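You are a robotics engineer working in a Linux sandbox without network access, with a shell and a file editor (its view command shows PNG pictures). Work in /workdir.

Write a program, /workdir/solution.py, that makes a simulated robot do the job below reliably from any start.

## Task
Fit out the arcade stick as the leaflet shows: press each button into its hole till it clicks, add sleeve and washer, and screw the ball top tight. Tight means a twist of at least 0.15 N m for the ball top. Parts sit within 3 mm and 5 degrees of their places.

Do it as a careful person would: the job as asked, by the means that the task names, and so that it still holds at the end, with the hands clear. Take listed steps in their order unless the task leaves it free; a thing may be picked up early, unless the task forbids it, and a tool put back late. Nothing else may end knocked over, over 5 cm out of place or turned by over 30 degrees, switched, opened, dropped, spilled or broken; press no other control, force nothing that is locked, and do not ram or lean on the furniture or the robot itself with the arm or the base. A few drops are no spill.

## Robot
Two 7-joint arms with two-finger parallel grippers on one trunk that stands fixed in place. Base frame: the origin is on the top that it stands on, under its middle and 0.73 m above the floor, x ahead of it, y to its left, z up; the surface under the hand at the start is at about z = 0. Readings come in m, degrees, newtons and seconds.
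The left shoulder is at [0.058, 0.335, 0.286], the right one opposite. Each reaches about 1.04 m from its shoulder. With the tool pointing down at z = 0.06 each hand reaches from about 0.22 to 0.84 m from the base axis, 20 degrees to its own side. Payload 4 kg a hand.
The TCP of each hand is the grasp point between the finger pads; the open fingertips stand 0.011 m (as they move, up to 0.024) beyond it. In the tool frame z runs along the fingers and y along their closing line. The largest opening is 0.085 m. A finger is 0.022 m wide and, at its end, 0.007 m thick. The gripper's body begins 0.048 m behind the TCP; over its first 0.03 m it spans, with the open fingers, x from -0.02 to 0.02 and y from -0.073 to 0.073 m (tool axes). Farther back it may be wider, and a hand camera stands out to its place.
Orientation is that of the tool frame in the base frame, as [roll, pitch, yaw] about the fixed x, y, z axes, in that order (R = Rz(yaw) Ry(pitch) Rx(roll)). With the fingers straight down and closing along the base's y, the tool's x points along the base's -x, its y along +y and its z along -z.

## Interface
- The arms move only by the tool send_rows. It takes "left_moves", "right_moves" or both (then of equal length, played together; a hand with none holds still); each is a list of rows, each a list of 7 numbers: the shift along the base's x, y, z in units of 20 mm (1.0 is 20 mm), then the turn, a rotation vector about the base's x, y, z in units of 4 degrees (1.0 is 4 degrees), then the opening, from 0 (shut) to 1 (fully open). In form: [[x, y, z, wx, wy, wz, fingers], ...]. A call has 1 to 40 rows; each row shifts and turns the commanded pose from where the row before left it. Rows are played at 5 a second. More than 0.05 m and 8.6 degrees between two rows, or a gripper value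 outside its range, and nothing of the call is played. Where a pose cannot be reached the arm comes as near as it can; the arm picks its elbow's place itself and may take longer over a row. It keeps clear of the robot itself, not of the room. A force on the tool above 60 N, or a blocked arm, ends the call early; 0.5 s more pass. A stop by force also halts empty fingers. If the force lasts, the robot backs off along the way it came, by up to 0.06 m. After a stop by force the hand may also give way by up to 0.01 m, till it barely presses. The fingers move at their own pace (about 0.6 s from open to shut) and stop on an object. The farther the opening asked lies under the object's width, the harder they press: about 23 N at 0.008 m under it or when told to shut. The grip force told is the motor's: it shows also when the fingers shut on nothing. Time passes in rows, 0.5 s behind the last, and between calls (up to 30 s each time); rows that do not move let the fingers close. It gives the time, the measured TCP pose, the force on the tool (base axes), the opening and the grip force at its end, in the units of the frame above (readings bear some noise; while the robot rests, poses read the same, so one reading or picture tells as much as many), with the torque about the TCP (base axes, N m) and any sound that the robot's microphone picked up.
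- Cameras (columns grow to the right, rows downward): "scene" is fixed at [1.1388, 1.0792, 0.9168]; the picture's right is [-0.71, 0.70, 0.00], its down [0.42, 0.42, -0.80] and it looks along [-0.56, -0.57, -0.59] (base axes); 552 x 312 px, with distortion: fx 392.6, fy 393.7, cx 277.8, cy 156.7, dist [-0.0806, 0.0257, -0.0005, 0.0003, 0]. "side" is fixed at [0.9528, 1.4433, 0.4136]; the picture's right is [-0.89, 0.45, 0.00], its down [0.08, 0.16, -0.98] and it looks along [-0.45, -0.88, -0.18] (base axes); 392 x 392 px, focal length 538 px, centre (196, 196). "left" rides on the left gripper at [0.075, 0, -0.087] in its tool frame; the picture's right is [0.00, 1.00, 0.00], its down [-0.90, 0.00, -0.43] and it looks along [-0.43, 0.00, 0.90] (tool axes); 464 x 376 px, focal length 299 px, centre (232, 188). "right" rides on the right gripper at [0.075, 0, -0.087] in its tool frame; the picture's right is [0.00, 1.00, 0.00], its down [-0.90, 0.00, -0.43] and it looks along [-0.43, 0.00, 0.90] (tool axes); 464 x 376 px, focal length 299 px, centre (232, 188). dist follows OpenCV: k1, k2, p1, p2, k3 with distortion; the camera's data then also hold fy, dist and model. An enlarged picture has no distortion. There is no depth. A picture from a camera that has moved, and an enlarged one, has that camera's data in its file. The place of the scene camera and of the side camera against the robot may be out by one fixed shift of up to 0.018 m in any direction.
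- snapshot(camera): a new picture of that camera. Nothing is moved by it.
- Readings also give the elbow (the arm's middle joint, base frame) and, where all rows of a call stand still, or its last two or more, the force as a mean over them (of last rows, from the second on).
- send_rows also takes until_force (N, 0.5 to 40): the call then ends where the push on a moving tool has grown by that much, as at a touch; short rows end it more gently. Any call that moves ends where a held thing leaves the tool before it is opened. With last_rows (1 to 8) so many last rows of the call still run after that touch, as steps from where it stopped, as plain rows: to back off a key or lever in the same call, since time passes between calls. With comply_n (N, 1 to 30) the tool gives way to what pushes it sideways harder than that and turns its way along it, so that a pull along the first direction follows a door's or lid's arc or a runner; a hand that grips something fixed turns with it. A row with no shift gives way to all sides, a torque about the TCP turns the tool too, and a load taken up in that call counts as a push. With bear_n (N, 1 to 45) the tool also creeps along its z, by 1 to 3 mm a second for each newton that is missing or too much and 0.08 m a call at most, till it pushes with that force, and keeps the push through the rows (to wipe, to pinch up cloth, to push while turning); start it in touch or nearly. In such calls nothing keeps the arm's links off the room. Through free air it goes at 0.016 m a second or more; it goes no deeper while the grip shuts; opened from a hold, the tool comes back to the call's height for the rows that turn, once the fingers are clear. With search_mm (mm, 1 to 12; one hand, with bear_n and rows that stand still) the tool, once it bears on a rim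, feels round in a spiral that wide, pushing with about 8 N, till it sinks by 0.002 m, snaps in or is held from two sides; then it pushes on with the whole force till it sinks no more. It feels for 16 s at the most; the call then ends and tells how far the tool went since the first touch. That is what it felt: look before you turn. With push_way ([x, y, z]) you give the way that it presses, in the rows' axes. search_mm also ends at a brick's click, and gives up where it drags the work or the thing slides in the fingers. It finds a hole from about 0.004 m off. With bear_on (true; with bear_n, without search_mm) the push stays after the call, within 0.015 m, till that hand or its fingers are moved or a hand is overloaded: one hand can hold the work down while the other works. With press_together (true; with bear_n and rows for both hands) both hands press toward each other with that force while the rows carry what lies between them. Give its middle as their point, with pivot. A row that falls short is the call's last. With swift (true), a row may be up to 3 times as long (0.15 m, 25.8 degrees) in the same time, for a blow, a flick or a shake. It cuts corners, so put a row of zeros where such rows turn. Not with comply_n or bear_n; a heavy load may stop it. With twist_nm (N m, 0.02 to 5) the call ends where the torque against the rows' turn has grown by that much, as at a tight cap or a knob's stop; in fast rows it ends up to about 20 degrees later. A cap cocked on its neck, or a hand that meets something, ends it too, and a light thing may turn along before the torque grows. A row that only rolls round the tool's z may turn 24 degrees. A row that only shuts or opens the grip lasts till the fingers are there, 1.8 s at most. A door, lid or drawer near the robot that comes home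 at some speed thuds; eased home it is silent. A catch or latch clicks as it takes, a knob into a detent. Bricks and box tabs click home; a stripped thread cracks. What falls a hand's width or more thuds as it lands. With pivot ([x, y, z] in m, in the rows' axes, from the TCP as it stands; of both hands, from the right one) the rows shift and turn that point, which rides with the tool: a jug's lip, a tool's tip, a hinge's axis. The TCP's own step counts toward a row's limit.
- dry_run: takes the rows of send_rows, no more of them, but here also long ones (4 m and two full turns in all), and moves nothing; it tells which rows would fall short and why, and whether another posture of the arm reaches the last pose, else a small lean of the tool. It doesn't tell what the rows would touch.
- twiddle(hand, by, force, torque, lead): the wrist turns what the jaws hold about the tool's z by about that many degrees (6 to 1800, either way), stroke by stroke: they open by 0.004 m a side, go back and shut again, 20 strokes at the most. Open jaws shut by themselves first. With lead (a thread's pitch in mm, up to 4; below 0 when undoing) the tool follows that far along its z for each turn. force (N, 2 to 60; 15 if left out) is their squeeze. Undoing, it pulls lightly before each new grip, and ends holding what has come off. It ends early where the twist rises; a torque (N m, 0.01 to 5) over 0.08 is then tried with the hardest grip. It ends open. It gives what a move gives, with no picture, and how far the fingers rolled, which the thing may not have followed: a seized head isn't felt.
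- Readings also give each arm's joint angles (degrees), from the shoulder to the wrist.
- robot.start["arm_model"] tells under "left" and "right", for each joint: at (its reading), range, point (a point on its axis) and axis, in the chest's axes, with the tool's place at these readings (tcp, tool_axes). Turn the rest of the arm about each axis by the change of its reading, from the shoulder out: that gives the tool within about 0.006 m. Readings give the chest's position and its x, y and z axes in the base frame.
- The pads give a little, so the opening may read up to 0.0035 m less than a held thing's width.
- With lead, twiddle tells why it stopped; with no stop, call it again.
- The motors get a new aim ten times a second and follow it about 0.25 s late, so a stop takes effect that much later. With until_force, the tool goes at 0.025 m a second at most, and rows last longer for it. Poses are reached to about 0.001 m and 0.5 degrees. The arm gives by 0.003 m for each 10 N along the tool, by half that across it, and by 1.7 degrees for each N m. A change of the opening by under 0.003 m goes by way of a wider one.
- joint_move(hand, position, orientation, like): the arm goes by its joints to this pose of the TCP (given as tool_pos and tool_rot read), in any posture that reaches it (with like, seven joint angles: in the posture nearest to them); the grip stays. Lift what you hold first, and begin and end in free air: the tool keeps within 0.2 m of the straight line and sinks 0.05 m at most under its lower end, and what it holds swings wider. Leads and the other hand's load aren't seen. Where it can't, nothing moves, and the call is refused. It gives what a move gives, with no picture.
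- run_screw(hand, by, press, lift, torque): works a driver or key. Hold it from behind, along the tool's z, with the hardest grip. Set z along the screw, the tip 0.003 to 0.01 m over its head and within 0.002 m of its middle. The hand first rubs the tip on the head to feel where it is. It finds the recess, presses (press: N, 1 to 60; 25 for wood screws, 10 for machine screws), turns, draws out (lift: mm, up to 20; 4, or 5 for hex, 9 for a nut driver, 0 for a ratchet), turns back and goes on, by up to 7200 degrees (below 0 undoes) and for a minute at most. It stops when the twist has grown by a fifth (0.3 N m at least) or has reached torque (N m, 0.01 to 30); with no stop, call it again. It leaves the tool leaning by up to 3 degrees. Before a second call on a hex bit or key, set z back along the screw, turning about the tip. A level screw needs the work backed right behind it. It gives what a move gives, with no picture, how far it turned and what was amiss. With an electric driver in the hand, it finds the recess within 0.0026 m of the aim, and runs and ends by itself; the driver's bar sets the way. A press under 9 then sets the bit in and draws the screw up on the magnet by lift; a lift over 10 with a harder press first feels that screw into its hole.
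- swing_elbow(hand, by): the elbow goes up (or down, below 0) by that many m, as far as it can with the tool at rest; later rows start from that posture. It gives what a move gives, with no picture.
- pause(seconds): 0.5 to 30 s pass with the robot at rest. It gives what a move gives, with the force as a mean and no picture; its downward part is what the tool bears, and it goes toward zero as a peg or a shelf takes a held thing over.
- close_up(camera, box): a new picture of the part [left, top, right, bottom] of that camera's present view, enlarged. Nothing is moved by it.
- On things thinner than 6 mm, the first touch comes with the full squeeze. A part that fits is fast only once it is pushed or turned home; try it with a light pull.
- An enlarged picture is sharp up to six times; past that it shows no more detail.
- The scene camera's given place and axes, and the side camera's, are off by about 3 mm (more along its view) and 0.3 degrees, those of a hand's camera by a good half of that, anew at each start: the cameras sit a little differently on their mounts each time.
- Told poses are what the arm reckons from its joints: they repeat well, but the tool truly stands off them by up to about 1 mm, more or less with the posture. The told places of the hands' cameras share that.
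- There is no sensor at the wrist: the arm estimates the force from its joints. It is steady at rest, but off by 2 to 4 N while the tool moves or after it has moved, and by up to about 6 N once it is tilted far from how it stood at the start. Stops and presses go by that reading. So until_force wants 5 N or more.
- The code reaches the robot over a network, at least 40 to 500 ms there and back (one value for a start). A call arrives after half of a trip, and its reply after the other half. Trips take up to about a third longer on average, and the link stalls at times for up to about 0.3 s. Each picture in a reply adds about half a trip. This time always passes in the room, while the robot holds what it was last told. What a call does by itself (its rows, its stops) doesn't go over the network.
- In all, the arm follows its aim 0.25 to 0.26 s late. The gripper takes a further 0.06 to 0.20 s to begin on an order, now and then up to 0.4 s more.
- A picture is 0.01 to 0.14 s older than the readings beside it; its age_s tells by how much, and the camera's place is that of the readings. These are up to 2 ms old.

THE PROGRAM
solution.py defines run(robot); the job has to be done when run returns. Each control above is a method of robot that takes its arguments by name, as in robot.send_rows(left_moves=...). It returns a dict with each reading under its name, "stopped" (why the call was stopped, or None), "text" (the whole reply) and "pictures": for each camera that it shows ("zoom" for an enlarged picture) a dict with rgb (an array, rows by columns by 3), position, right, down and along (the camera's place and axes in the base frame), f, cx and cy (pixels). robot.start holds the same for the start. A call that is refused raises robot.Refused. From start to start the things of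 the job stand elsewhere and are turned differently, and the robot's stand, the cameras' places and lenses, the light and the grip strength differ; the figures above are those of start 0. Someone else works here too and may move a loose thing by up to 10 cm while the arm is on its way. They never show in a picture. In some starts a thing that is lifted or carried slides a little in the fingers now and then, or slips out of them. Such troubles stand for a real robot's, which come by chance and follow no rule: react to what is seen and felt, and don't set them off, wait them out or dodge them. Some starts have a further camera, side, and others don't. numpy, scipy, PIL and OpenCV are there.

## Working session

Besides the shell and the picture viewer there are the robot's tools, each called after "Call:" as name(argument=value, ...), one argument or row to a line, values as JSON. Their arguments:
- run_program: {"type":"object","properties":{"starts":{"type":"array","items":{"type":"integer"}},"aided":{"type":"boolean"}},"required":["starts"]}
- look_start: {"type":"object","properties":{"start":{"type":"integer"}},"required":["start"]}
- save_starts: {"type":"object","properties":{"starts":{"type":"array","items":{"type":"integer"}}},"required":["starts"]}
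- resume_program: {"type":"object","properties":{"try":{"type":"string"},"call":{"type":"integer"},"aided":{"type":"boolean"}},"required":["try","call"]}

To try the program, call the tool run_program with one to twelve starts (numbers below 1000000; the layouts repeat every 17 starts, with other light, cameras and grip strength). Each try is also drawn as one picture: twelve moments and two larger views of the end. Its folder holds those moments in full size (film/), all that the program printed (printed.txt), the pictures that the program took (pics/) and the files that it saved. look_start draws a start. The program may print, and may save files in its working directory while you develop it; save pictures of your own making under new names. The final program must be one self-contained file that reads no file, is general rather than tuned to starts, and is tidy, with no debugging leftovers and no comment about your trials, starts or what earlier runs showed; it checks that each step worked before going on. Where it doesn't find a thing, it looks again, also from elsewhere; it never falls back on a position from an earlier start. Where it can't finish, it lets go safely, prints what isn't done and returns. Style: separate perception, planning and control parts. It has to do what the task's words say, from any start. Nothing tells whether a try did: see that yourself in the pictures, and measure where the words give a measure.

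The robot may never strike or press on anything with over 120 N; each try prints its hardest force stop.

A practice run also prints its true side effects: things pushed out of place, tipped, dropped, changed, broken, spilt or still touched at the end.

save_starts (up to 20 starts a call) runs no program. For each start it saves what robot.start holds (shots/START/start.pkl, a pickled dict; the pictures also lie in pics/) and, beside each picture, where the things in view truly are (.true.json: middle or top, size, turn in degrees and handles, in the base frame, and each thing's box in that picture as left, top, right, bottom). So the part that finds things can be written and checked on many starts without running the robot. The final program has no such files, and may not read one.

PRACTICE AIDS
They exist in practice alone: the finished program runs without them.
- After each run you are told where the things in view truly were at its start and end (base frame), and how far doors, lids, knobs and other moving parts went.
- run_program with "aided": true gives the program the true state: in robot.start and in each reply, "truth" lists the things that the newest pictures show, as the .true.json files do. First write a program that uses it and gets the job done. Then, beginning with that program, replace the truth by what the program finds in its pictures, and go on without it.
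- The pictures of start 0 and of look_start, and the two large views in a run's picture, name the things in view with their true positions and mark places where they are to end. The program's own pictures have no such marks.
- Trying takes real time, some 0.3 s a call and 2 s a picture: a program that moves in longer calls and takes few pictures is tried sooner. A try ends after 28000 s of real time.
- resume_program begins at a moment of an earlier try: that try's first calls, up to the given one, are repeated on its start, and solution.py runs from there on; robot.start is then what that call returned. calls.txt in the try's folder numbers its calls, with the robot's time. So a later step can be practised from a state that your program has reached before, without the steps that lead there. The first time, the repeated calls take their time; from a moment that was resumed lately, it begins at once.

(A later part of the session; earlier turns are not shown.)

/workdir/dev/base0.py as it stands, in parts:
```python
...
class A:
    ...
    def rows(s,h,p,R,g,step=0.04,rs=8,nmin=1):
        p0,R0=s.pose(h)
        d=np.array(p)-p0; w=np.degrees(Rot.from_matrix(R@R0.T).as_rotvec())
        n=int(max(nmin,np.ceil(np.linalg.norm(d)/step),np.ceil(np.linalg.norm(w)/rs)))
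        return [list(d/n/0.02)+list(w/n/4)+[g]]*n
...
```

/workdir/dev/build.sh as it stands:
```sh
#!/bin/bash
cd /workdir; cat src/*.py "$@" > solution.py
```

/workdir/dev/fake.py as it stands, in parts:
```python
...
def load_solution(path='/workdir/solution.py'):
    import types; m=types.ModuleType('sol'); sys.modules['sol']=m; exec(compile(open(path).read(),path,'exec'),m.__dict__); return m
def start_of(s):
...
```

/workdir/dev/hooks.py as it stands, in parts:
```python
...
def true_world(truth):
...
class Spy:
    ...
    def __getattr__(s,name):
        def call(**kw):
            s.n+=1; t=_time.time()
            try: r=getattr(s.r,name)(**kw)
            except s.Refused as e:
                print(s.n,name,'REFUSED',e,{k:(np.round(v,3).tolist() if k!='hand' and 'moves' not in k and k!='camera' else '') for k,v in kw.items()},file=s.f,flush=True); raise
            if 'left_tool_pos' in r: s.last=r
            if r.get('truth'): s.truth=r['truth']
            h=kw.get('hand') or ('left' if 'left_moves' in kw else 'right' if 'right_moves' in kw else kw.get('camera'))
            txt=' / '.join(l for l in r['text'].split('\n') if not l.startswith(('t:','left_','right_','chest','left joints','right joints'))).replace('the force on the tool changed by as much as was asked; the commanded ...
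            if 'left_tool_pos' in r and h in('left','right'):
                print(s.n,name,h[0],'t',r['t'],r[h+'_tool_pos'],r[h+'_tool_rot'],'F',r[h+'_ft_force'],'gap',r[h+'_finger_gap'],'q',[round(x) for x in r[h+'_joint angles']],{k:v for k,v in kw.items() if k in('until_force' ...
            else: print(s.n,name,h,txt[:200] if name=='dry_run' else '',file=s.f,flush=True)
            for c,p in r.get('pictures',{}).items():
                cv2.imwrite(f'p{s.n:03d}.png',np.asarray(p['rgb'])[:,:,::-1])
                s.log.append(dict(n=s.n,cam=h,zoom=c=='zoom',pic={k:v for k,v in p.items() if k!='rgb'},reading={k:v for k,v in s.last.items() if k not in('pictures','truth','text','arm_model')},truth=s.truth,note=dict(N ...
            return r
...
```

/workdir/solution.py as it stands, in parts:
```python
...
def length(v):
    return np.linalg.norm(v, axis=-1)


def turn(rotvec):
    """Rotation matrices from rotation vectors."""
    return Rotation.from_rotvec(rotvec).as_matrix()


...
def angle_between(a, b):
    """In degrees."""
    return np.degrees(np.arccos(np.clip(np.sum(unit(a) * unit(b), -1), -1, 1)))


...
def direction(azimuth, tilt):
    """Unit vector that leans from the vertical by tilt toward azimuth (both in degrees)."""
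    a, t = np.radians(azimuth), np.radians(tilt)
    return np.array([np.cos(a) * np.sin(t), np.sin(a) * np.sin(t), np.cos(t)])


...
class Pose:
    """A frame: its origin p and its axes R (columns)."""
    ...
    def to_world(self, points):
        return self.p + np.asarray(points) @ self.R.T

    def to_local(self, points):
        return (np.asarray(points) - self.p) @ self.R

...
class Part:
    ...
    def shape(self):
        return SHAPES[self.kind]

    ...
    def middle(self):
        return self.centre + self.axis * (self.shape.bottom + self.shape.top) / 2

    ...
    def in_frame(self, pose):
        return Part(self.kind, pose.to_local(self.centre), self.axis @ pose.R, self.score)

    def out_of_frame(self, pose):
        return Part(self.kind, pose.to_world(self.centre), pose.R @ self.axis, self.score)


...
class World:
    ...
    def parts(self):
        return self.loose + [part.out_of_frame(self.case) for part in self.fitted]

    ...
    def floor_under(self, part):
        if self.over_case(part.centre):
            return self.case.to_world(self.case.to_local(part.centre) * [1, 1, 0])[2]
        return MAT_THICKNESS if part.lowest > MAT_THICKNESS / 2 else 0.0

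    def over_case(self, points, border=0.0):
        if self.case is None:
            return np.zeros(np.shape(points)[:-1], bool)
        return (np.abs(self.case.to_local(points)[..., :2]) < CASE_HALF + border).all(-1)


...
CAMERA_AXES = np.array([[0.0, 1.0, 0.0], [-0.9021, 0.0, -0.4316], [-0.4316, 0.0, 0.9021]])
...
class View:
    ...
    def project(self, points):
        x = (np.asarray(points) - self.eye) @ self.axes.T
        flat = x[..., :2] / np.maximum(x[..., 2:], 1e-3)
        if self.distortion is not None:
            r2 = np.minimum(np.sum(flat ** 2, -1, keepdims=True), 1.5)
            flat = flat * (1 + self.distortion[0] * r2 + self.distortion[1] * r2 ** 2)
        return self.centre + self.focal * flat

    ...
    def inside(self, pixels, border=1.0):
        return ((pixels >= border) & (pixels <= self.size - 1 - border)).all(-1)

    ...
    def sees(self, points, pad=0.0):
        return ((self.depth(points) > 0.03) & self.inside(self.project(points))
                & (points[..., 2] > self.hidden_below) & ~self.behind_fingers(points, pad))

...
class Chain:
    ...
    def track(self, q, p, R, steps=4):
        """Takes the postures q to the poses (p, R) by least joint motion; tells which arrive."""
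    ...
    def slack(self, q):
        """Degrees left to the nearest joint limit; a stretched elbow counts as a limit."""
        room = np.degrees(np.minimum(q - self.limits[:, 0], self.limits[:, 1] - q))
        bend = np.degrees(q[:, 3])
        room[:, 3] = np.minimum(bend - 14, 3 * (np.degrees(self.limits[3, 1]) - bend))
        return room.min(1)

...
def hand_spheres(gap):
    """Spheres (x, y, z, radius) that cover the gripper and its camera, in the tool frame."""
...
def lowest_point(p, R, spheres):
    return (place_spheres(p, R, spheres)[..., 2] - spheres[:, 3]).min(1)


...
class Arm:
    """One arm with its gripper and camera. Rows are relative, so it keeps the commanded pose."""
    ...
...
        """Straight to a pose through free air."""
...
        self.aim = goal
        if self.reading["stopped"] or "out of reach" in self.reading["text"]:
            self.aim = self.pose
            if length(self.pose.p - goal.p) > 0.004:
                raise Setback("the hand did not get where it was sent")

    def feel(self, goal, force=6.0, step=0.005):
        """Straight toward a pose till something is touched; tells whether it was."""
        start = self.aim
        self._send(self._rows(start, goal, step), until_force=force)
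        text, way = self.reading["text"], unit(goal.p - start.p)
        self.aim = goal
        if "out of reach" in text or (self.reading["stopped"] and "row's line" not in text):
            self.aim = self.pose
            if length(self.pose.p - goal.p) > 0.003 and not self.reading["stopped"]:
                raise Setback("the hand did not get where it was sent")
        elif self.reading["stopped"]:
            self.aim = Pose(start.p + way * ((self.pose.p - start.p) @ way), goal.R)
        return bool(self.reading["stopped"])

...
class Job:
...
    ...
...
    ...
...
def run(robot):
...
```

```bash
    """Level spots with room around them and in easy reach from one of the shoulders, and a cost for each."""
    world = obstacles.world
    spots = np.unique(np.round(np.reshape(world.level, (-1, 2)) / 0.002), axis=0) * 0.002
    spots = spots[outside_hull(spots, world.table) < 0.005]
    spots = np.concatenate([spots, [near[:2]]])
    points = np.column_stack([spots, np.full(len(spots), 0.02)])
    room = np.min([obstacles.things(points), obstacles.cloth(points) + 0.02, obstacles.robot(points) - 0.04], 0)
    strain = np.min([np.abs(length(spots - s[:2]) - 0.45) for s in shoulders], 0)
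    cost = 4 * length(spots - near[:2]) + 60 * np.maximum(0.055 - room, 0) + 25 * np.maximum(strain - 0.15, 0)
    cost[-1] += 3
    chosen = []
    for k in np.argsort(cost):
        if room[k] > 0.022 and strain[k] < 0.26 and all(length(spots[k] - spots[j]) > 0.03 for j in chosen):
            chosen.append(k)
    return spots[chosen[:14]], cost[chosen[:14]]


def plan_put_down(obstacles, q_now, held, spots, costs, tilt):
    """Ways to set the held part on one of the spots: upright if the tilt is 0, else on its side."""
    height = MAT_THICKNESS - Part(held.kind, np.zeros(3), direction(0, tilt)).lowest
    centres = np.column_stack([spots, np.full(len(spots), height)])
    return plan_carry(obstacles.with_floor(-0.005), q_now, held, centres, costs, np.eye(3), tilt, need=0.005)


def plan_press(obstacles, q_now, button):
    """Ways to set the shut fingertips on the middle of a button."""
    yaw, lean = (x.ravel() for x in np.meshgrid(np.arange(0, 360, 15), (0, 10, -10, 20, -20)))
    R = button.frame.R @ tool_axes(yaw, lean)
    low_edge = -np.sign(R[:, :, 0] @ button.axis) * 0.009 * (lean != 0)
    tips = np.column_stack([low_edge, 0 * low_edge, np.full(len(R), tip_reach(0))])
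    p = button.centre + button.axis * button.shape.top - apply(R, tips)
    return rank_reaches(obstacles.without(button), q_now, p, R, 0.05 * UP, hand_spheres(0), 0.15 * np.abs(lean))


'''
open(f,'w').write(s)

f='src/40_control.py'
sub(f,'''    @property
    def force(self):
        return np.array(self.reading[self.name + "_ft_force"])
''','''    @property
    def load(self):
        """The held part, in the base frame."""
        return self.held.out_of_frame(self.pose)

    @property
    def spheres(self):
        return np.concatenate([hand_spheres(self.gap)] + ([load_spheres(self.held)] if self.held else []))
''')
s=open(f).read()
a=s.index('    def can_move'); b=s.index('    def move(')
s=s[:a]+'''    def settle(self):
        self._send(self._still(2))

    def corrected(self, goal):
        """The pose to command so that the tool comes to the goal; in free air it rests slightly off its aim."""
        return Pose(goal.p + self.aim.p - self.pose.p, goal.R @ self.pose.R.T @ self.aim.R)

'''+s[b:]
s=s.replace('''    def move(self, goal, step=0.025, gap=None):
        """Straight to a pose through free air."""
        if gap is not None:
            self.opening = float(np.clip(gap / FULL_GAP, 0, 1))
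        self._send(self._rows(self.aim, goal, step))
''','''    def move(self, goal, step=0.012):
        """Straight to a pose through free air."""
        self._send(self._rows(self.aim, goal, step) + self._still(1))
''')
s=s.replace('''        """Turns what lies between the fingers; tells whether the twist rose to the torque."""''','''        """Turns what lies between the fingers; gives the degrees after which the torque was met, or None."""''')
s=s.replace('''        return "rose to the torque" in self.reading["text"]
''','''        rolled = re.search(r"fingers rolled: (-?[\\d.]+)", self.reading["text"])
        return abs(float(rolled[1])) if rolled and "rose to the torque" in self.reading["text"] else None
''')
s=s.rstrip()+'''


class Rig:
    """The two arms and their travel among the known things. One arm works while the other is parked."""

    def __init__(self, robot, world):
        self.world, self.rng = world, np.random.default_rng(0)
        self.working, self.idle = Arm(robot, "left"), Arm(robot, "right")

    def obstacles(self, arm, other_posture=None):
        other = self.idle if arm is self.working else self.working
        posture = other.q if other_posture is None else other_posture
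        return Obstacles(self.world, arm.chain, other.chain.links(posture[None])[0], self.world.parts)

    def rise(self, arm):
        """Straight up to the height at which the hand may travel."""
        short = HOVER - lowest_point(arm.aim.p[None], arm.aim.R[None], arm.spheres)[0]
        if short > 0.006:
            arm.move(arm.aim.shifted(short * UP))

    def travel(self, arm, postures):
        """Goes to the first of the postures to which there is a free way, and gives its index."""
        self.rise(arm)
        for index, posture in enumerate(postures):
            if np.abs(posture - arm.q).max() < 0.01:
                return index
            route = plan_route(self.obstacles(arm).with_floor(HOVER - 0.02), arm.q, posture, arm.spheres, self.rng)
            if route is not None and all(arm.joint_move(q) for q in route):
                return index
        raise Setback("there is no free way for the arm")

    def reach(self, arm, reaches):
        """Goes to the hover of one of the reaches and comes to rest there."""
        index = self.travel(arm, [r.hover for r in reaches])
        arm.settle()
        return index

    def parking(self, arm, work):
        other = self.idle if arm is self.working else self.working
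        return plan_parking(self.obstacles(arm), arm.q, work, other.chain.shoulder)

    def park(self, arm, work):
        self.travel(arm, self.parking(arm, work))

    def choose(self, plan, work, switch=True):
        """Makes that arm the working one for which plan(arm, obstacles) finds something, and gives what it finds.

        work holds the places that the other arm has to leave free.
        """
        found = plan(self.working, self.obstacles(self.working))
        for arm, other in [(self.working, self.idle), (self.idle, self.working)][:1 + switch]:
            if not found:
                postures = self.parking(other, work)
                if plan(arm, self.obstacles(arm, postures[0])):
                    self.travel(other, postures)
                    self.working, self.idle = arm, other
                    found = plan(arm, self.obstacles(arm))
        return found


'''
s=s.replace('''        self.mount = np.zeros(6)    # shift and turn of the camera on its mount
''','''        self.mount = np.zeros(6)    # shift and turn of the camera on its mount; zero till it is measured
''')
open(f,'w').write(s)
sub('src/10_common.py','from dataclasses import dataclass, field\n','import re\nfrom dataclasses import dataclass, field\n')
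sub('src/10_common.py','from scipy.optimize import least_squares\n','')
sub('src/24_parts.py','''def identify_part(view, kind, near, floor):
    """The part that a close-up shows at a blob of the kind's colour, or None."""''','''def identify_part(view, kind, near, floor, hint=None):
    """The part that a close-up shows at a blob of the kind's colour, or None. hint is a pose to try as well."""''')
sub('src/24_parts.py','''0.016) for k in kinds]
''','''0.016) for k in kinds]
    parts += [match_part(view, [hint], 0.008)] if hint else []
''')
sub('src/26_scene.py',"return [grid[::5, ::5][mask[::5, ::5], :2] for mask","return [list(grid[::5, ::5][mask[::5, ::5], :2]) for mask")
E
cat > src/50_lookout.py <<'E'
# ======================================================================================
# The job
# ======================================================================================

# Where the camera is aimed in a search, in the leaflet's frame: before the leaflet first, then all round.
NEAR_AIMS = ((-0.15, -0.16), (0.1, -0.14), (0.33, -0.14), (0.33, -0.36), (0.1, -0.36), (-0.15, -0.38))
FAR_AIMS = ((-0.4, -0.4), (-0.42, -0.12), (0.38, 0.04), (0.56, -0.14), (0.56, -0.4), (0.33, -0.58), (0.05, -0.58))


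class Lookout:
    """Moves the cameras about and keeps the world up to date with what they show."""

    def __init__(self, robot, rig):
        self.robot, self.rig, self.world = robot, rig, rig.world

    def look_at(self, target, distances, slant=0, earlier=(), switch=True):
        """Aims the working arm's camera at a point; tells whether it could."""
        rig = self.rig
        reaches = rig.choose(lambda arm, obstacles: plan_views(obstacles, arm.q, target, distances, arm.spheres,
                                                               slant, earlier),
                             [target], switch and rig.working.held is None)
        if not reaches:
            return False
        try:
            rig.reach(rig.working, reaches)
        except Slipped:
            raise
        except Setback:
            return False
        return True

    def tour(self, first=()):
        """Aims the camera at one place after another, and yields at each."""
        near, far = ([self.world.leaflet.to_world([u, v, 0.02]) for u, v in aims] for aims in (NEAR_AIMS, FAR_AIMS))
        for targets, distances, slant in ((first, (0.34, 0.4, 0.46), 0), (near + far, (0.38, 0.44, 0.32), 0),
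                                          (list(first) + near, (0.3, 0.36, 0.42), 35)):
            for target in targets:
                if self.look_at(target, distances, slant):
                    yield self.rig.working

    def locate_leaflet(self):
        rig, pictures = self.rig, self.robot.start["pictures"]
        views = [View(pictures["scene"])]
        views += [View(pictures[arm.name], tool=arm.pose, gap=arm.gap) for arm in (rig.working, rig.idle)]
        self.world.leaflet = find_leaflet(views)
        shoulder = rig.working.chain.shoulder
        for azimuth in (-20, -60, 20):
            if self.world.leaflet is None:
                p = shoulder * [1, 1, 0] + 0.3 * direction(azimuth, 90) + 0.34 * UP
                rig.travel(rig.working, [r.hover for r in rank_reaches(
                    rig.obstacles(rig.working), rig.working.q, p[None], tool_axes([azimuth], [25]), np.zeros(3),
                    rig.working.spheres)])
                views[0] = View(self.robot.snapshot(camera="scene")["pictures"]["scene"])
                views.append(rig.working.snapshot())
                self.world.leaflet = find_leaflet(views)
        if self.world.leaflet is None:
            raise Setback("the leaflet was not found")

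    def locate_case(self):
        world = self.world
        for arm in self.tour([world.case.p] if world.case else []):
            case = find_case(arm.snapshot(), arm.mount)
            if case is not None:
                world.case = case
                world.table += list(case.to_world(np.c_[CASE_HALF * [[1, 1], [1, -1], [-1, 1], [-1, -1]],
                                                        np.zeros(4)])[:, :2])
                return
        raise Setback("the case was not found")

    def calibrate(self):
        """Measures how the working arm's camera sits on its mount, from three looks at the printed rings."""
        arm, world, views = self.rig.working, self.world, []
        for slant in (10, 30, 30):
            if self.look_at(world.case.p, (0.26, 0.32, 0.4), slant, views, switch=False):
                views.append(arm.snapshot())
        case, mount, share = fit_case(views, world.case, np.zeros(6), world.parts, (7, 5, 4, 3, 2, 1, 0.6, 0.6), True)
        if share > 0.45:
            world.case, arm.mount = case, mount
        return share > 0.45

    def track_case(self):
        """Measures the case anew from where the hand is; tells whether it stood where it was thought to."""
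        arm, world = self.rig.working, self.world
        view = arm.snapshot()
        case, _, share = fit_case([view], world.case, arm.mount, world.parts + ([arm.load] if arm.held else []))
        if share < 0.5:
            case = find_case(view, arm.mount)
        if case is None:
            self.locate_case()
            return False
        moved = length(case.to_world(RINGS * [1, 1, 0]) - world.case.to_world(RINGS * [1, 1, 0])).max()
        world.case = case
        return moved < 0.006

    def is_known(self, view, spot):
        pixel = view.project(spot)
        return any(part_distance(view.on_plane(pixel, part.middle), part) < 0.006 for part in self.world.parts)

    def add_part(self, part):
        """Takes a part into the world, unless its place is taken; one that all but stands upright does so."""
        world = self.world
        if part.tilt < 4:
            part = Part(part.kind, part.middle - UP * (part.shape.bottom + part.shape.top) / 2, UP, part.score)
        if any(part_distance(part.middle, other) < 0.002 for other in world.parts):
            return None
        world.loose.append(part)
        world.table.append(part.centre[:2])
        return part

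    def scan(self, near=None, on_case=False):
        """Takes a picture, and a close-up of each blob that may be a missing part or lies near a point."""
        arm, world = self.rig.working, self.world
        view = arm.snapshot()
        if near is None:
            cloth, level = map_table(view)
            world.cloth += [spot for spot in cloth if world.leaflet.to_local([*spot, 0])[1] < 0.1]
            world.level += level
        for kind, spots in spot_parts(view, 0.02).items():
            tries = 4 if kind in HUES else 3 if near is None else 1
            for spot in spots:
                wanted = world.missing(kind) > 0 if near is None else length((spot - near)[:2]) < 0.075
                top = view.on_plane(view.project(spot), world.case.p + 0.01 * UP)
                floor = MAT_THICKNESS / 2
                if world.over_case(top, 0.004):
                    spot, floor, wanted = top, top[2] - 0.01, wanted and on_case
                local = world.leaflet.to_local(spot)
                on_leaflet = local[1] > 0.01 and abs(local[0]) < LEAFLET_HALF_WIDTH or local[1] > 0.2
                if wanted and tries and not on_leaflet and not self.is_known(view, spot):
                    tries -= 1
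                    part = identify_part(arm.close_up(spot, 0.04), kind, spot, floor)
                    if part is not None and -0.012 < part.lowest - floor < 0.06:
                        self.add_part(part)

    def search(self, first=(), on_case=False):
        """Looks round till no part is missing."""
        for _ in self.tour(first):
            self.scan(on_case=on_case)
            if all(self.world.missing(kind) <= 0 for kind in SHAPES):
                return

    def confirm(self, part):
        """A fresh close look at a loose part. Gives the part as it lies now, or forgets it and gives None."""
        view = self.rig.working.close_up(part.middle, 0.036)
        seen = identify_part(view, part.kind, part.middle, self.world.floor_under(part), part)
        self.world.loose.remove(part)
        if seen is None:
            return None
        if seen.shape is BALL:
            seen = Part(seen.kind, seen.centre, part.axis)
        seen = self.add_part(seen)
        return seen if seen and seen.kind == part.kind else None

    def inspect_ball(self, ball):
        """Looks for the ball's hole from all sides; if none shows, it is taken to lie as was thought."""
        world, views = self.world, []
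        while len(views) < 4 and self.look_at(ball.centre, (0.24, 0.3, 0.36), 52, views):
            views.append(self.rig.working.close_up(ball.centre, 0.034))
            seen = match_part(views[-1], [ball], 0.012)
            axis = find_hole(views[-1], seen) if seen else None
            if axis is not None:
                world.loose[world.loose.index(ball)] = ball = Part(ball.kind, seen.centre, axis)
                break
        return ball

    def check_grip(self):
        """Measures anew how the held part sits in the fingers; tells whether it was seen."""
        arm = self.rig.working
        seen = match_held(arm.close_up(arm.load.middle, 0.03), arm.held)
        if seen is None or abs(seen.centre[1]) > 0.003 or abs(seen.axis[1]) > 0.2:
            return False
        arm.held = Part(seen.kind, seen.centre, arm.held.axis) if seen.shape is BALL else seen
        return True

    def check_place(self, step):
        """The part of a step as it sits at its place, or None if it is not seen there."""
        world, shape = self.world, SHAPES[step[0]]
        home = world.home(step)
        view = self.rig.working.close_up(home.centre + 0.004 * UP, 0.036)
        view.hidden_below = world.home(step, 0.0).centre[2] - 0.0003
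        heights = np.linspace(step[2], FITTINGS[shape].entry, 6)
        return match_part(view, [world.home(step, h) for h in heights], 0.004)


E
cat > src/60_job.py <<'E'
TRIES_PER_STEP = 14
TIGHT = 0.28        # N m; well over the 0.15 that counts as tight
THREAD_PITCH = 1.0  # mm


class Job:
    """Takes the leaflet's steps in their order, and checks each before it goes on."""

    def __init__(self, robot):
        self.world = World()
        self.rig = Rig(robot, self.world)
        self.lookout = Lookout(robot, self.rig)
        self.done = 0           # steps that are finished; a further fitted part is in place but not yet fast
        self.lost_at = None     # where a part was last seen that has gone missing since
        self.setbacks = 0       # in this step
        self.misses = 0         # of the ball top on its stud

    @property
    def arm(self):
        return self.rig.working

    def noise(self, count):
        """Random costs, so that a try after a setback differs from the one before."""
        return self.rig.rng.random(count) * min(0.8 * self.setbacks, 3)

    # ---- Getting hold of a part

    def fitters(self, step):
        """Shoulders of the arms that can put in this step's part from a plain grip."""
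        shape, found = SHAPES[step[0]], []
        for arm in (self.rig.working, self.rig.idle):
            other = self.rig.idle if arm is self.arm else self.arm
            obstacles = self.rig.obstacles(arm, self.rig.parking(other, [self.world.case.p])[0])
            if any(plan_insertion(obstacles, arm.q, plain_grip(step[0], lean), step)
                   for lean in {0, min(shape.max_lean, 19), -min(shape.max_lean, 19)}):
                found.append(arm.chain.shoulder)
        return found or [self.arm.chain.shoulder]

    def plan_fetch(self, part, step):
        """Grasps from which the part can go straight in; failing that, such as let it be set down in a better way."""
        rig, work = self.rig, [part.centre, self.world.home(step).centre]

        def direct(arm, obstacles):
            return plan_pick(obstacles, arm.q, part, part.shape.max_lean,
                             lambda held, q: plan_insertion(obstacles.without(part), q, held, step), self.noise)

        grasps = [] if part.shape is BALL and part.tilt > 1 else rig.choose(direct, work)
        if grasps:
            return grasps, True
        shoulders = self.fitters(step)
        for tilt in (0, part.shape.lying_tilt):
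            def indirect(arm, obstacles):
                rest = obstacles.without(part)
                spots = free_spots(rest, part.centre, shoulders)
                return plan_pick(obstacles, arm.q, part, 90,
                                 lambda held, q: plan_put_down(rest, q, held, *spots, tilt), self.noise)

            grasps = rig.choose(indirect, work)
            if grasps:
                return grasps, False
        raise Setback("no arm can get hold of the part")

    def approach(self, part, step):
        """Brings the open fingers over a part, with a fresh look at it and at what lies around it."""
        looked_from = None
        for _ in range(5):
            grasps, direct = self.plan_fetch(part, step)
            arm = self.arm
            if not arm.mount.any() and self.lookout.calibrate():
                continue
            grasp = grasps[self.rig.reach(arm, [g.reach for g in grasps])]
            if abs(arm.gap - part.shape.width - APPROACH_PLAY) > 0.001:
                arm.set_gap(part.shape.width + APPROACH_PLAY)
            if (looked_from and length(looked_from.p - arm.pose.p) < 0.025
                    and length(rotvec_of(looked_from.R.T @ arm.pose.R)) < 0.6):
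                return part, grasp, direct
            seen = self.lookout.confirm(part)
            if seen is None:
                self.lost_at = part.middle
                raise Setback("the part is not where it was")
            if part.shape is BALL and length(seen.centre - part.centre) > 0.006:
                raise Setback("the ball top has moved")
            if looked_from is None:
                self.lookout.scan(near=seen.middle)
            part, looked_from = seen, arm.pose
        raise Setback("the hand found no steady way to the part")

    def pick(self, part, grasp):
        arm, world, width = self.arm, self.world, part.shape.width
        hover, goal = arm.aim, arm.corrected(grasp.reach.pose)
        touched = arm.feel(goal.shifted(0.003 * UP), 7.0) or arm.feel(goal.shifted(-0.006 * grasp.low * UP), step=0.001)
        if touched and (arm.aim.p - goal.p)[2] > (0.005 if grasp.low else 0.002):
            arm.move(hover)
            raise Setback("the fingers met something on their way down")
        if touched:
            arm.move(arm.aim.shifted((tip_reach(width) - tip_reach(arm.gap) + 0.0003) * UP))
        arm.set_gap(0)
        if not -0.0045 < arm.gap - width < 0.003:
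            arm.set_gap(width + APPROACH_PLAY)
            arm.move(hover)
            raise Setback("the fingers did not close on the part")
        world.loose.remove(part)
        if part.tilt < 1 and part.shape is not WASHER and not world.over_case(part.centre):
            world.level.append(part.centre[:2])
        arm.held = grasp.held
        arm.move(hover, step=0.008)
        self.lookout.check_grip()

    def put_down(self, step):
        """Sets the held part on a free and level spot, upright if the grip allows it."""
        arm, rig = self.arm, self.rig
        obstacles = rig.obstacles(arm)
        spots = free_spots(obstacles, arm.load.centre, self.fitters(step))
        reaches = (plan_put_down(obstacles, arm.q, arm.held, *spots, 0)
                   or plan_put_down(obstacles, arm.q, arm.held, *spots, arm.held.shape.lying_tilt))
        if not reaches:
            raise Setback("there is no place to set the part down")
        reach = reaches[rig.reach(arm, reaches)]
        target = arm.held.out_of_frame(reach.pose)
        self.lookout.check_grip()
        hover, goal = arm.aim, arm.corrected(pose_for(arm.held, target, reach.pose.R))
        if not arm.feel(goal.shifted(0.005 * UP), 7.0):
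            arm.feel(goal.shifted(-0.011 * UP), 5.0, step=0.0012)
        self.let_go()
        arm.move(hover, step=0.008)

    def let_go(self):
        part = self.arm.load
        self.arm.release(part.shape.width + RELEASE_PLAY)
        self.lookout.add_part(part)

    # ---- Putting it in

    def height(self):
        """Of the held part's grip point over the panel."""
        return self.world.case.to_local(self.arm.load.centre)[2]

    def carry(self, step):
        """Takes the held part over its place; tells whether the grip allows it to be put in."""
        arm = self.arm
        for _ in range(4):
            reaches = self.rig.choose(lambda _, obstacles: plan_insertion(obstacles, arm.q, arm.held, step),
                                      [self.world.home(step).centre], switch=False)
            if not reaches:
                return False
            self.rig.reach(arm, reaches)
            self.lookout.check_grip()
            if self.lookout.track_case() and angle_between(arm.load.axis, self.world.case.R[:, 2]) < 8:
                return True
        raise Setback("the part could not be brought over its place")

    def line_up(self, step):
        """Brings the held part, by sight, to just over its hole or the stud."""
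        arm, height = self.arm, FITTINGS[self.arm.held.shape].entry + 0.005
        for _ in range(3):
            arm.move(arm.corrected(pose_for(arm.held, self.world.home(step, height), arm.pose.R)))
            self.lookout.check_grip()
            if not self.lookout.track_case():
                raise Setback("the case has moved")
            if length(arm.load.centre - self.world.home(step, height).centre) < 0.0015:
                break
        arm.move(arm.corrected(pose_for(arm.held, self.world.home(step, height - 0.002), arm.pose.R)))

    def insert(self, step):
        """Lowers the held part into its hole or onto the shaft; tells whether it went in."""
        arm, fitting, normal = self.arm, FITTINGS[self.arm.held.shape], self.world.case.R[:, 2]
        for _ in range(3):
            self.line_up(step)
            goal = release_pose(self.rig.obstacles(arm), arm.q, arm.held, step, arm.pose.R)
            if goal is None:
                return False
            over, goal = arm.aim, arm.corrected(goal)
            arm.feel(goal, step=0.002)
            if self.height() > fitting.caught:
                arm.search(-normal, 3)
                if self.height() < fitting.caught and arm.held.shape is not BALL:
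                    arm.feel(arm.aim.shifted(normal * min((goal.p - arm.aim.p) @ normal, -0.0002)), step=0.002)
            if self.height() < fitting.caught:
                return True
            arm.move(over, step=0.004)
        self.misses += arm.held.shape is BALL
        return False

    def leave_in_place(self, step):
        """Lets go of the part that has gone in; from now on it counts as part of the case."""
        arm, shape = self.arm, self.arm.held.shape
        if shape is BALL:
            off_axis = arm.pose.R[:, 0] * arm.held.centre[0]
            self.world.fitted.append(arm.load.in_frame(self.world.case))
            if length(off_axis) > 0.0008:
                arm.release(shape.width + RELEASE_PLAY)
                arm.move(arm.aim.shifted(off_axis))
            self.twist()
        else:
            self.world.fitted.append(self.world.home(step).in_frame(self.world.case))
            arm.release(shape.width + RELEASE_PLAY)
        arm.move(arm.aim.shifted(0.045 * self.world.case.R[:, 2]), step=0.008)

    # ---- Making it fast

    def not_in_place(self, step, seen):
        """Takes the last fitted part back among the loose ones, as it was seen or as lost."""
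        self.world.fitted.pop()
        if seen is None or self.lookout.add_part(seen) is None:
            self.lost_at = self.world.home(step).centre
        return Setback("the part is not in its place")

    def press(self, step):
        """Presses a button that rests in its hole till it clicks."""
        rig, world = self.rig, self.world
        reaches = rig.choose(lambda arm, obstacles: plan_press(obstacles, arm.q, world.home(step)), [world.case.p])
        if not reaches:
            raise Setback("no arm can press the button")
        arm, planned = self.arm, world.home(step)
        rig.rise(arm)
        arm.set_gap(0)
        reach = reaches[rig.reach(arm, reaches)]
        if not self.lookout.track_case():
            raise Setback("the case has moved")
        seen, home = self.lookout.check_place(step), world.home(step)
        offset = seen and home.frame.to_local(seen.centre)
        if seen is None or length(offset[:2]) > 0.004 or offset[2] > 0.016 or angle_between(seen.axis, home.axis) > 16:
            raise self.not_in_place(step, seen)
        hover, top = arm.aim, arm.corrected(reach.pose.shifted(home.centre - planned.centre))
        arm.sounds.clear()
        for force in (9, 22, 36):
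            arm.move(top.shifted((max(offset[2], 0) + 0.005) * home.axis))
            arm.feel(top.shifted(-0.016 * home.axis), force, step=0.0015)
            if any("snap" in sound for sound in arm.sounds):
                arm.move(hover, step=0.008)
                return
        arm.move(hover, step=0.008)
        seen = self.lookout.check_place(step)
        if seen is None or length(seen.centre - home.centre) > 0.0015 or angle_between(seen.axis, home.axis) > 4:
            raise Setback("the button did not click")

    def look_at_place(self, step):
        """The part of this step as it sits, from up to three sides; raises a setback unless it is near its place."""
        views, seen = [], None
        for _ in range(3):
            home = self.world.home(step)
            if self.lookout.look_at(home.centre, (0.22, 0.28, 0.34), 35, views):
                views.append(self.arm.snapshot())
                self.lookout.track_case()
                seen, home = self.lookout.check_place(step) or seen, self.world.home(step)
                slack = 0.007 if home.shape is BALL else 0.0025
                if seen and length(seen.centre - home.centre) < slack and angle_between(seen.axis, home.axis) < 10:
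                    return seen
        raise self.not_in_place(step, seen)

    def twist(self):
        """Screws the ball top down till a further try no longer turns it."""
        self.tight = False
        for _ in range(8):
            rolled = self.arm.twiddle(1800, TIGHT, THREAD_PITCH)
            if rolled is not None and rolled < 45:
                self.tight = True
                break
        self.arm.set_gap(BALL.width + APPROACH_PLAY + 0.004)

    def screw(self, step):
        """Checks the ball top; if it is on its stud but not tight, takes hold of it again and turns it on."""
        seen = self.look_at_place(step)
        if self.tight and length(seen.centre - self.world.home(step).centre) < 0.0025:
            return
        held, world = plain_grip("ball", 0), self.world
        reaches = self.rig.choose(
            lambda arm, obstacles: plan_insertion(obstacles.without(seen), arm.q, held, step), [world.case.p])
        if reaches:
            arm = self.arm
            arm.set_gap(BALL.width + APPROACH_PLAY)
            self.rig.reach(arm, reaches)
            hover = arm.aim
            if self.lookout.track_case():
                target = world.home(step, world.case.to_local(seen.centre)[2])
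                if not arm.feel(arm.corrected(pose_for(held, target, arm.pose.R)), 7.0):
                    self.twist()
                arm.move(Pose(hover.p, arm.aim.R), step=0.008)
        raise Setback("the ball top had to be turned again")

    # ---- The steps

    def next_part(self, step):
        kind, world = step[0], self.world
        if self.lost_at is not None or not any(p.kind == kind for p in world.loose):
            self.lookout.search([] if self.lost_at is None else [self.lost_at * [1, 1, 0] + 0.02 * UP], on_case=True)
            self.lost_at = None
        parts = [p for p in world.loose if p.kind == kind]
        if not parts:
            raise Setback("the part was not found")
        costs = [p.tilt / 90 + length(p.centre - world.case.p) for p in parts] + self.noise(len(parts))
        part = parts[np.argmin(costs)]
        if part.shape is BALL:
            part = self.lookout.inspect_ball(part)
            if self.misses and part.tilt < 1:
                self.misses = 0
                world.loose[world.loose.index(part)] = part = Part(kind, part.centre, direction(0, 70))
        return part

    def attempt(self, step):
        """Takes a step on from however far it has got; tells whether it is finished."""
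        if len(self.world.fitted) == self.done:
            direct = True
            if self.arm.held is None:
                part, grasp, direct = self.approach(self.next_part(step), step)
                self.pick(part, grasp)
            if not (direct and self.carry(step) and self.insert(step)):
                self.put_down(step)
                return False
            self.leave_in_place(step)
        shape = SHAPES[step[0]]
        if shape is BALL:
            self.screw(step)
        elif shape in (SLEEVE, WASHER):
            self.look_at_place(step)
        else:
            self.press(step)
        return True

    def take_step(self, step):
        self.setbacks = 0
        for _ in range(TRIES_PER_STEP):
            try:
                if self.attempt(step):
                    return True
            except Setback as setback:
                print(f"Step {self.done + 1} ({step[0]}): {setback}; trying again.")
                self.setbacks += 1
                if isinstance(setback, Slipped):
                    self.lost_at, self.arm.held = self.arm.load.centre, None
        return False

    def prepare(self):
        """Finds the leaflet, the case and the parts."""
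        world = self.world
        self.lookout.locate_leaflet()
        self.rig.park(self.rig.idle, [world.leaflet.to_world([u, v, 0]) for u, v in NEAR_AIMS])
        self.lookout.locate_case()
        self.lookout.calibrate()
        self.lookout.search()

    def withdraw(self):
        """Sets down what may still be held and takes the hands clear."""
        arm = self.arm
        try:
            if arm.held is not None:
                try:
                    self.put_down(STEPS[self.done])
                except Setback:
                    arm.feel(arm.aim.shifted((-0.005 - arm.load.lowest) * UP), 5.0)
                    self.let_go()
            self.rig.park(arm, [self.world.case.p if self.world.case else arm.pose.p])
        except Setback as setback:
            print(f"The hand stays where it is: {setback}.")

    def run(self):
        try:
            self.prepare()
            while self.done < len(STEPS) and self.take_step(STEPS[self.done]):
                self.done += 1
        except Setback as setback:
            print(f"Cannot begin: {setback}.")
        self.withdraw()
        undone = [step[0] for step in STEPS[self.done:]]
        print("Not done: " + ", ".join(undone) if undone else "The arcade stick is fitted out.")


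def run(robot):
    Job(robot).run()
E
python3 - <<'E'
f='/workdir/src/30_planning.py'
s=open(f).read()
s=s.replace('''@dataclass
class Grasp:''','''def plain_grip(kind, lean):
    """A part as it sits in the fingers, in the tool frame, when the tool leans from its axis by some degrees."""
    shape = SHAPES[kind]
    return Part(kind, (tip_reach(shape.width) - shape.bite) * UP, UP @ tool_axes(0, lean))


@dataclass
class Grasp:''')
open(f,'w').write(s)
f='/workdir/src/60_job.py'
s=open(f).read()
s=s.replace('''        self.misses = 0         # of the ball top on its stud
''','''        self.misses = 0         # of the ball top on its stud
        self.tight = False      # whether the ball top has stood the twist
''')
open(f,'w').write(s)
E
cat > dev/dbg.py <<'E'
# ---------------------------------------------------------------- dev tracing
import builtins as _b
def _say(*a): _b.print('   #',*a,file=SPY.f,flush=True)
def _fmt(p): return p and f"{p.kind} {(p.centre*1000).round(1)} ax {p.axis.round(3)} tilt {p.tilt:.1f} sc {p.score:.2f}"
def _overlay(view,parts):
    im=np.ascontiguousarray(np.clip(255*(view.rgb[:,:,::-1]/max(np.percentile(view.rgb,99),120))**0.8,0,255).astype(np.uint8))
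    for p in parts:
        if p is None: continue
        for u,v in view.project(outline(p,view,0.0012)[0]): cv2.circle(im,(int(u*16),int(v*16)),12,(0,255,255) if p.kind!='yellow' else (255,0,0),-1,cv2.LINE_AA,4)
    cv2.imwrite(f'o{SPY.n:03d}.jpg',im)
def _truth(p):
    if p is None or not SPY.truth: return ''
    t=[t for t in true_parts(SPY.truth) if t[0]==p.kind]
    if not t: return ''
    t=min(t,key=lambda t:length(t[1]-p.middle)); return f"| err {((p.middle-t[1])*1000).round(1)} true tilt {t[3]}"
def _wrap(name,after):
    f=globals()[name]
    def g(*a,**k):
        t=_time.process_time(); r=f(*a,**k); after(r,a,_time.process_time()-t); return r
    globals()[name]=g
_wrap('identify_part',lambda r,a,t:(_say('identify',a[1],(a[2]*1000).round(),'->',_fmt(r),_truth(r)),_overlay(a[0],[r])))
_wrap('match_held',lambda r,a,t:(_say('held',_fmt(a[1]),'->',_fmt(r),_truth(r and r.out_of_frame(a[0].tool))),_overlay(a[0],[r and r.out_of_frame(a[0].tool)])))
_wrap('find_hole',lambda r,a,t:(_say('hole',r),_overlay(a[0],[a[1]])))
_wrap('fit_case',lambda r,a,t:_say('case',(r[0].p*1000).round(1),np.degrees(rotvec_of(r[0].R)).round(2),'moved',((r[0].p-a[1].p)*1000).round(1),'share %.2f'%r[2],*(('mount',(r[1][:3]*1000).round(2),np.degrees(r[1][3:]).round(2)) if len(a[0])>1 else ())))
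_wrap('plan_pick',lambda r,a,t:_say('plan_pick',_fmt(a[2]),'lean<=',a[3],'->',r and ('cost %.1f clear %.1f'%(r[0].reach.cost,r[0].reach.clearance*1000),'lean',round(angle_between(r[0].held.axis,-UP)),'low',r[0].low),'cpu %.1f'%t))
_wrap('plan_route',lambda r,a,t:(r is None or t>1) and _say('route',r and len(r),'cpu %.1f'%t))
def _method(cls,name,after=None):
    f=getattr(cls,name)
    def g(self,*a,**k):
        _say('>>',name,*[x if isinstance(x,tuple) else '' for x in a]); r=f(self,*a,**k)
        if after: after(self,r,a)
        return r
    setattr(cls,name,g)
for _n in('approach','pick','put_down','carry','leave_in_place','press','look_at_place','twist','screw','attempt','withdraw'): _method(Job,_n)
_method(Job,'insert',lambda s,r,a:_say('inserted',r,'height %.1f'%(1000*s.height())))
for _n in('search','calibrate','locate_case','inspect_ball'): _method(Lookout,_n)
_mp=match_part
def _cp(self,step,f=Lookout.check_place):
    global match_part
    def m(view,g,reach):
        r=_mp(view,g,reach); _overlay(view,[r]); return r
    match_part=m
    try: r=f(self,step)
    finally: match_part=_mp
    _say('place',_fmt(r),'offset',r and (self.world.home(step).frame.to_local(r.centre)*1000).round(1),_truth(r)); return r
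Lookout.check_place=_cp
def print(*a,**k):
    _b.print(*a,**k)
    if 'file' not in k: _say('PRINT',*a)
_run=run
def run(robot):
    global SPY
    SPY=Spy(robot)
    try: _run(SPY)
    finally:
        SPY.dump(); _b.print('calls',SPY.n,'t',SPY.last['t'],'cpu',round(_time.process_time()))
E
dev/build.sh dev/hooks.py dev/dbg.py; python3 -m pyflakes solution.py 2>&1 | head; python3 -c "
import sys; sys.path.insert(0,'/workdir/dev')
from fake import *
S=load_solution()"; wc solution.py
```

```text
python3.13: No module named pyflakes
  2146  12064 106129 solution.py
```

```bash
cd /workdir && cat > dev/kin.py <<'E'
"""Kinematic run of the whole job with perfect perception."""
import sys,time,traceback; sys.path.insert(0,'/workdir/dev')
from fake import *
np.set_printoptions(precision=3,suppress=True,linewidth=200)
S=load_solution()
class Kin:
    class Refused(Exception): pass
    def __init__(s,n,seed):
        s.start=start_of(n); s.w=S.true_world(s.start['truth']); s.r=dict(s.start); s.held=None; s.n=0; s.log=[]; rng=np.random.default_rng(seed)
        for i,p in enumerate(s.w.loose):
            if p.tilt>5:
                a=S.direction(rng.uniform(0,360),p.tilt); s.w.loose[i]=S.Part(p.kind,p.middle-a*(p.shape.top+p.shape.bottom)/2,a)
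        if seed:
            for i,p in enumerate(s.w.loose):
                if rng.random()<0.3:
                    a=S.direction(rng.uniform(0,360),rng.choice([p.shape.lying_tilt,180 if p.kind!='washer' else 0],p=[.8,.2])); q=S.Part(p.kind,p.middle-a*(p.shape.top+p.shape.bottom)/2,a)
                    s.w.loose[i]=S.Part(p.kind,q.centre+[0,0,0.006-q.lowest],a)
        s.parts=list(s.w.loose); s.chains={h:S.Arm(s,h).chain for h in('left','right')}
    def pose(s,h): return S.Pose(np.array(s.r[h+'_tool_pos']),S.Rotation.from_euler('xyz',s.r[h+'_tool_rot'],degrees=True).as_matrix())
    def put(s,h,P,q):
        s.r=dict(s.r); s.r[h+'_tool_pos']=P.p; s.r[h+'_tool_rot']=S.Rotation.from_matrix(P.R).as_euler('xyz',degrees=True); s.r[h+'_joint angles']=np.degrees(q); s.r['text']=''; s.r['stopped']=None
    def joint_move(s,hand,position,orientation,like):
        s.n+=1; s.r['t']+=1+np.abs(np.array(like)-s.r[hand+'_joint angles']).max()/20
        s.put(hand,S.Pose(np.array(position),S.Rotation.from_euler('xyz',orientation,degrees=True).as_matrix()),np.radians(like)); return s.r
    def send_rows(s,until_force=None,**kw):
        h='left' if 'left_moves' in kw else 'right'; rows=np.array(kw[h+'_moves']); s.n+=1; s.r['t']+=0.5+0.2*len(rows); assert len(rows)<=40
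        for row in rows:
            assert S.length(row[:3])*0.02<0.05 and S.length(row[3:6])*4<8.6
            P=s.pose(h); P=S.Pose(P.p+row[:3]*0.02,S.turn(np.radians(row[3:6]*4))@P.R)
            q,ok=s.chains[h].track(np.radians(s.r[h+'_joint angles'])[None],P.p[None],P.R[None])
            if not ok[0] or s.chains[h].slack(q)[0]<0:
                s.r=dict(s.r,text='out of reach',stopped=None); s.log.append('OUT OF REACH'); return s.r
            s.put(h,P,q[0]); g=s.r[h+'_finger_gap']
            if until_force:
                hit=None; low=S.lowest_point(P.p[None],P.R[None],S.hand_spheres(g))[0]
                if s.held:
                    L=s.held.out_of_frame(P)
                    if L.lowest<0.0061 or (L.kind=='ball' and s.w.over_case(L.centre) and L.centre[2]<0.1055): hit=''
                elif low<s.floor(P)+0.0001: hit=''
                elif g<0.002 and low<0.0665: hit='\nheard: snap'
                if hit is not None: s.r.update(stopped='touch',text="row's line"+hit); return s.r
        want=rows[-1,6]*S.FULL_GAP; P=s.pose(h)
        if s.held and want>0.005:
            L=s.held.out_of_frame(P); s.held=None; s.parts.append(L); s.log.append('in' if s.w.over_case(L.centre) else 'down%d'%L.tilt)
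        if not s.held and want<0.001:
            for p in s.parts:
                l=P.to_local(p.centre)
                if abs(l[0])<0.011 and abs(l[1])<0.005 and 0<l[2]<0.026 and not s.w.over_case(p.centre):
                    s.held=p.in_frame(P); s.parts.remove(p); s.log.append('%s:%s%d/%d'%(h[0],p.kind,p.tilt,S.angle_between(s.held.axis,-S.UP))); break
        s.r[h+'_finger_gap']=s.held.shape.width if s.held and want<0.005 else want
        return s.r
    def floor(s,P): return s.w.floor_under(min(s.parts,key=lambda p:S.length(p.centre-P.p))) if s.parts and not s.w.over_case(P.p) else 0
    def twiddle(s,hand,**k):
        s.held=None; s.r=dict(s.r,text='fingers rolled: 10 rose to the torque'); s.r[hand+'_finger_gap']=0.045; return s.r
    def pic(s,c):
        P=s.pose(c); A=S.CAMERA_AXES@P.R.T
        return dict(s.start['pictures'][c],position=P.to_world(S.CAMERA_PLACE),right=A[0],down=A[1],along=A[2])
    def snapshot(s,camera): return dict(text='',pictures={camera:s.pic(camera)})
    def close_up(s,camera,box): return dict(text='',pictures={'zoom':s.pic(camera)})
def go(n,seed):
    K=Kin(n,seed); w=K.w
    S.find_leaflet=lambda v:w.leaflet
    S.find_case=lambda v,m:w.case if v.sees(w.case.p[None])[0] else None
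    S.fit_case=lambda v,c,m,*a:(w.case,m+1e-9*(len(v)>1),0.9 if all(v and x.inside(x.project(c.to_world(S.RINGS*[1,1,0]))).any() for x in v) else 0)
    def spots(v,h):
        o={}
        for p in K.parts:
            if v.sees(p.middle[None],0.005)[0] and not w.over_case(p.centre): o.setdefault(p.kind,[]).append(p.middle)
        return o
    S.spot_parts=spots
    def ident(v,k,near,floor,hint=None):
        c=[p for p in K.parts if p.kind==k and S.length(p.middle-near)<0.02]
        if c and not v.sees(c[0].middle[None])[0]: K.log.append('HIDDEN'); return None
        return S.Part(k,c[0].centre,c[0].axis if k!='ball' else S.UP,0.9) if c else None
    S.identify_part=ident
    S.match_held=lambda v,h:K.held
    S.match_part=lambda v,g,r:g[0]
    def hole(v,b):
        a=[p for p in K.parts if p.kind=='ball'][0].axis
        return a if S.angle_between(-a,v.eye-b.centre)<70 else None
    S.find_hole=hole
    def table(v):
        g=np.array([w.leaflet.to_world([u,x,0]) for u in np.arange(-0.26,0.27,0.02) for x in np.arange(-0.31,-0.05,0.02)])
        return list(w.cloth)*2,[x[:2] for x in g if not w.over_case(x,0.03) and min(S.length((x-p.centre)[:2]) for p in w.loose)>0.045]
    S.map_table=table
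    t=time.time()
    try: S.Job(K).run()
    except Exception: traceback.print_exc()
    print('L',n,'sim %.0f calls %d cpu %.0f'%(K.r['t'],K.n,time.time()-t),' '.join(x for x in K.log if x!='in'),flush=True)
for a in sys.argv[1:]:
    n,_,seed=a.partition(':'); go(int(n),int(seed or 0))
E
dev/build.sh dev/hooks.py; sed -i 's/^def run(robot):\n//' solution.py; export OMP_NUM_THREADS=1 OPENBLAS_NUM_THREADS=1; timeout 500 python3 dev/kin.py 0 1 2>&1 | tail -40
```

```text
The arcade stick is fitted out.
L 0 sim 566 calls 301 cpu 29 l:start0/18 l:red0/0 l:yellow0/0 l:green85/57 down0 l:green0/0 l:blue0/10 l:white0/0 l:blue0/0 l:red0/19 l:yellow0/0 l:sleeve0/0 l:washer0/0 l:ball0/0
The arcade stick is fitted out.
L 1 sim 559 calls 295 cpu 21 l:start0/0 l:red0/0 l:yellow0/0 l:green0/0 l:blue0/0 l:white0/0 l:blue0/19 l:red17/29 l:yellow0/0 l:sleeve90/44 l:washer0/0 l:ball0/0
```

```bash
cd /workdir && export OMP_NUM_THREADS=1 OPENBLAS_NUM_THREADS=1; (timeout 560 python3 dev/kin.py 2 3 4 5 6 7 8 9 > tmp/k1.txt 2>&1 &  timeout 560 python3 dev/kin.py 10 11 12 13 14 15 16 > tmp/k2.txt 2>&1; wait); cat tmp/k1.txt tmp/k2.txt | grep -v "fitted out"
```

```text
Step 7 (blue): no arm can press the button; trying again.
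Step 7 (blue): no arm can press the button; trying again.
Step 7 (blue): no arm can press the button; trying again.
Step 7 (blue): no arm can press the button; trying again.
Step 7 (blue): no arm can press the button; trying again.
Step 7 (blue): no arm can press the button; trying again.
Step 7 (blue): no arm can press the button; trying again.
Step 7 (blue): no arm can press the button; trying again.
Step 7 (blue): no arm can press the button; trying again.
Step 7 (blue): no arm can press the button; trying again.
Step 7 (blue): no arm can press the button; trying again.
Step 7 (blue): no arm can press the button; trying again.
Step 7 (blue): no arm can press the button; trying again.
Step 7 (blue): no arm can press the button; trying again.
Not done: blue, red, yellow, sleeve, washer, ball
L 2 sim 417 calls 208 cpu 42 l:start0/10 l:red0/19 l:yellow0/28 l:green0/10 l:blue0/0 l:white0/45 down0 l:white0/19 r:blue0/29
Step 10 (sleeve): the part is not where it was; trying again.
Step 10 (sleeve): the part is not where it was; trying again.
Step 10 (sleeve): the part is not where it was; trying again.
Step 10 (sleeve): the part is not where it was; trying again.
Step 10 (sleeve): the part is not where it was; trying again.
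Step 10 (sleeve): the part is not where it was; trying again.
Step 10 (sleeve): the part is not where it was; trying again.
Step 10 (sleeve): the part is not where it was; trying again.
Step 10 (sleeve): the part is not where it was; trying again.
Step 10 (sleeve): the part is not where it was; trying again.
Step 10 (sleeve): the part is not where it was; trying again.
Step 10 (sleeve): the part is not where it was; trying again.
Step 10 (sleeve): the part is not where it was; trying again.
Step 10 (sleeve): the part is not where it was; trying again.
Not done: sleeve, washer, ball
L 3 sim 562 calls 304 cpu 54 l:start0/0 l:red0/28 l:yellow0/0 l:green0/19 l:blue0/0 l:white0/0 l:blue0/0 r:red85/56 down0 r:red0/9 r:yellow0/10 HIDDEN HIDDEN HIDDEN HIDDEN HIDDEN HIDDEN HIDDEN HIDDEN HIDDEN HIDDEN HIDDEN HIDDEN HIDDEN HIDDEN
Step 1 (start): no arm can press the button; trying again.
Step 1 (start): no arm can press the button; trying again.
Step 1 (start): no arm can press the button; trying again.
Step 1 (start): no arm can press the button; trying again.
Step 1 (start): no arm can press the button; trying again.
Step 1 (start): no arm can press the button; trying again.
Step 1 (start): no arm can press the button; trying again.
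Step 1 (start): no arm can press the button; trying again.
Step 1 (start): no arm can press the button; trying again.
Step 1 (start): no arm can press the button; trying again.
Step 1 (start): no arm can press the button; trying again.
Step 1 (start): no arm can press the button; trying again.
Not done: start, red, yellow, green, blue, white, blue, red, yellow, sleeve, washer, ball
L 4 sim 175 calls 74 cpu 39 l:start85/87 down86 r:start86/44 down0 r:start0/28
L 10 sim 633 calls 336 cpu 39 l:start0/29 l:red0/10 l:yellow0/19 l:green0/0 l:blue0/0 l:white0/10 l:blue0/0 l:red85/45 down0 l:red0/0 l:yellow0/0 l:sleeve0/45 l:washer0/0 l:ball0/10 down0 l:ball0/0
L 11 sim 555 calls 286 cpu 22 l:start0/9 l:red0/0 l:yellow0/0 l:green0/0 l:blue0/0 l:white0/0 l:blue0/0 l:red0/0 l:yellow0/10 l:sleeve0/9 l:washer0/10 l:ball0/0
L 12 sim 547 calls 287 cpu 22 l:start0/9 l:red0/0 l:yellow0/0 l:green0/0 l:blue0/0 l:white0/0 l:blue0/0 l:red0/0 l:yellow0/0 l:sleeve0/9 l:washer0/10 l:ball0/0
L 13 sim 565 calls 310 cpu 30 l:start0/0 l:red0/0 l:yellow0/0 l:green0/0 l:blue0/0 l:white0/0 l:blue0/29 l:red0/10 l:yellow17/19 l:sleeve0/0 l:washer0/0 l:ball0/10 down0 l:ball0/0
Step 1 (start): no arm can get hold of the part; trying again.
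Step 1 (start): no arm can get hold of the part; trying again.
Step 1 (start): no arm can get hold of the part; trying again.
Step 1 (start): no arm can get hold of the part; trying again.
Step 1 (start): no arm can get hold of the part; trying again.
Step 1 (start): no arm can get hold of the part; trying again.
Step 1 (start): no arm can get hold of the part; trying again.
Step 1 (start): no arm can get hold of the part; trying again.
Step 1 (start): no arm can get hold of the part; trying again.
Step 1 (start): no arm can get hold of the part; trying again.
Step 1 (start): no arm can get hold of the part; trying again.
Step 1 (start): no arm can get hold of the part; trying again.
Step 1 (start): no arm can get hold of the part; trying again.
Step 1 (start): no arm can get hold of the part; trying again.
Not done: start, red, yellow, green, blue, white, blue, red, yellow, sleeve, washer, ball
L 14 sim 37 calls 16 cpu 55 
L 15 sim 619 calls 325 cpu 31 l:start0/9 l:red0/0 l:yellow0/0 l:green0/29 l:blue0/29 l:white0/10 l:blue0/0 l:red0/9 l:yellow0/0 l:sleeve0/0 l:washer0/0 l:ball0/19 down0 l:ball0/0
L 16 sim 621 calls 323 cpu 39 l:start0/0 l:red0/0 l:yellow0/0 l:green0/0 l:blue0/0 l:white0/0 l:blue78/57 down0 l:blue0/0 l:red0/0 l:yellow0/19 l:sleeve0/0 l:washer0/0 l:ball0/9 down0 l:ball0/0
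```

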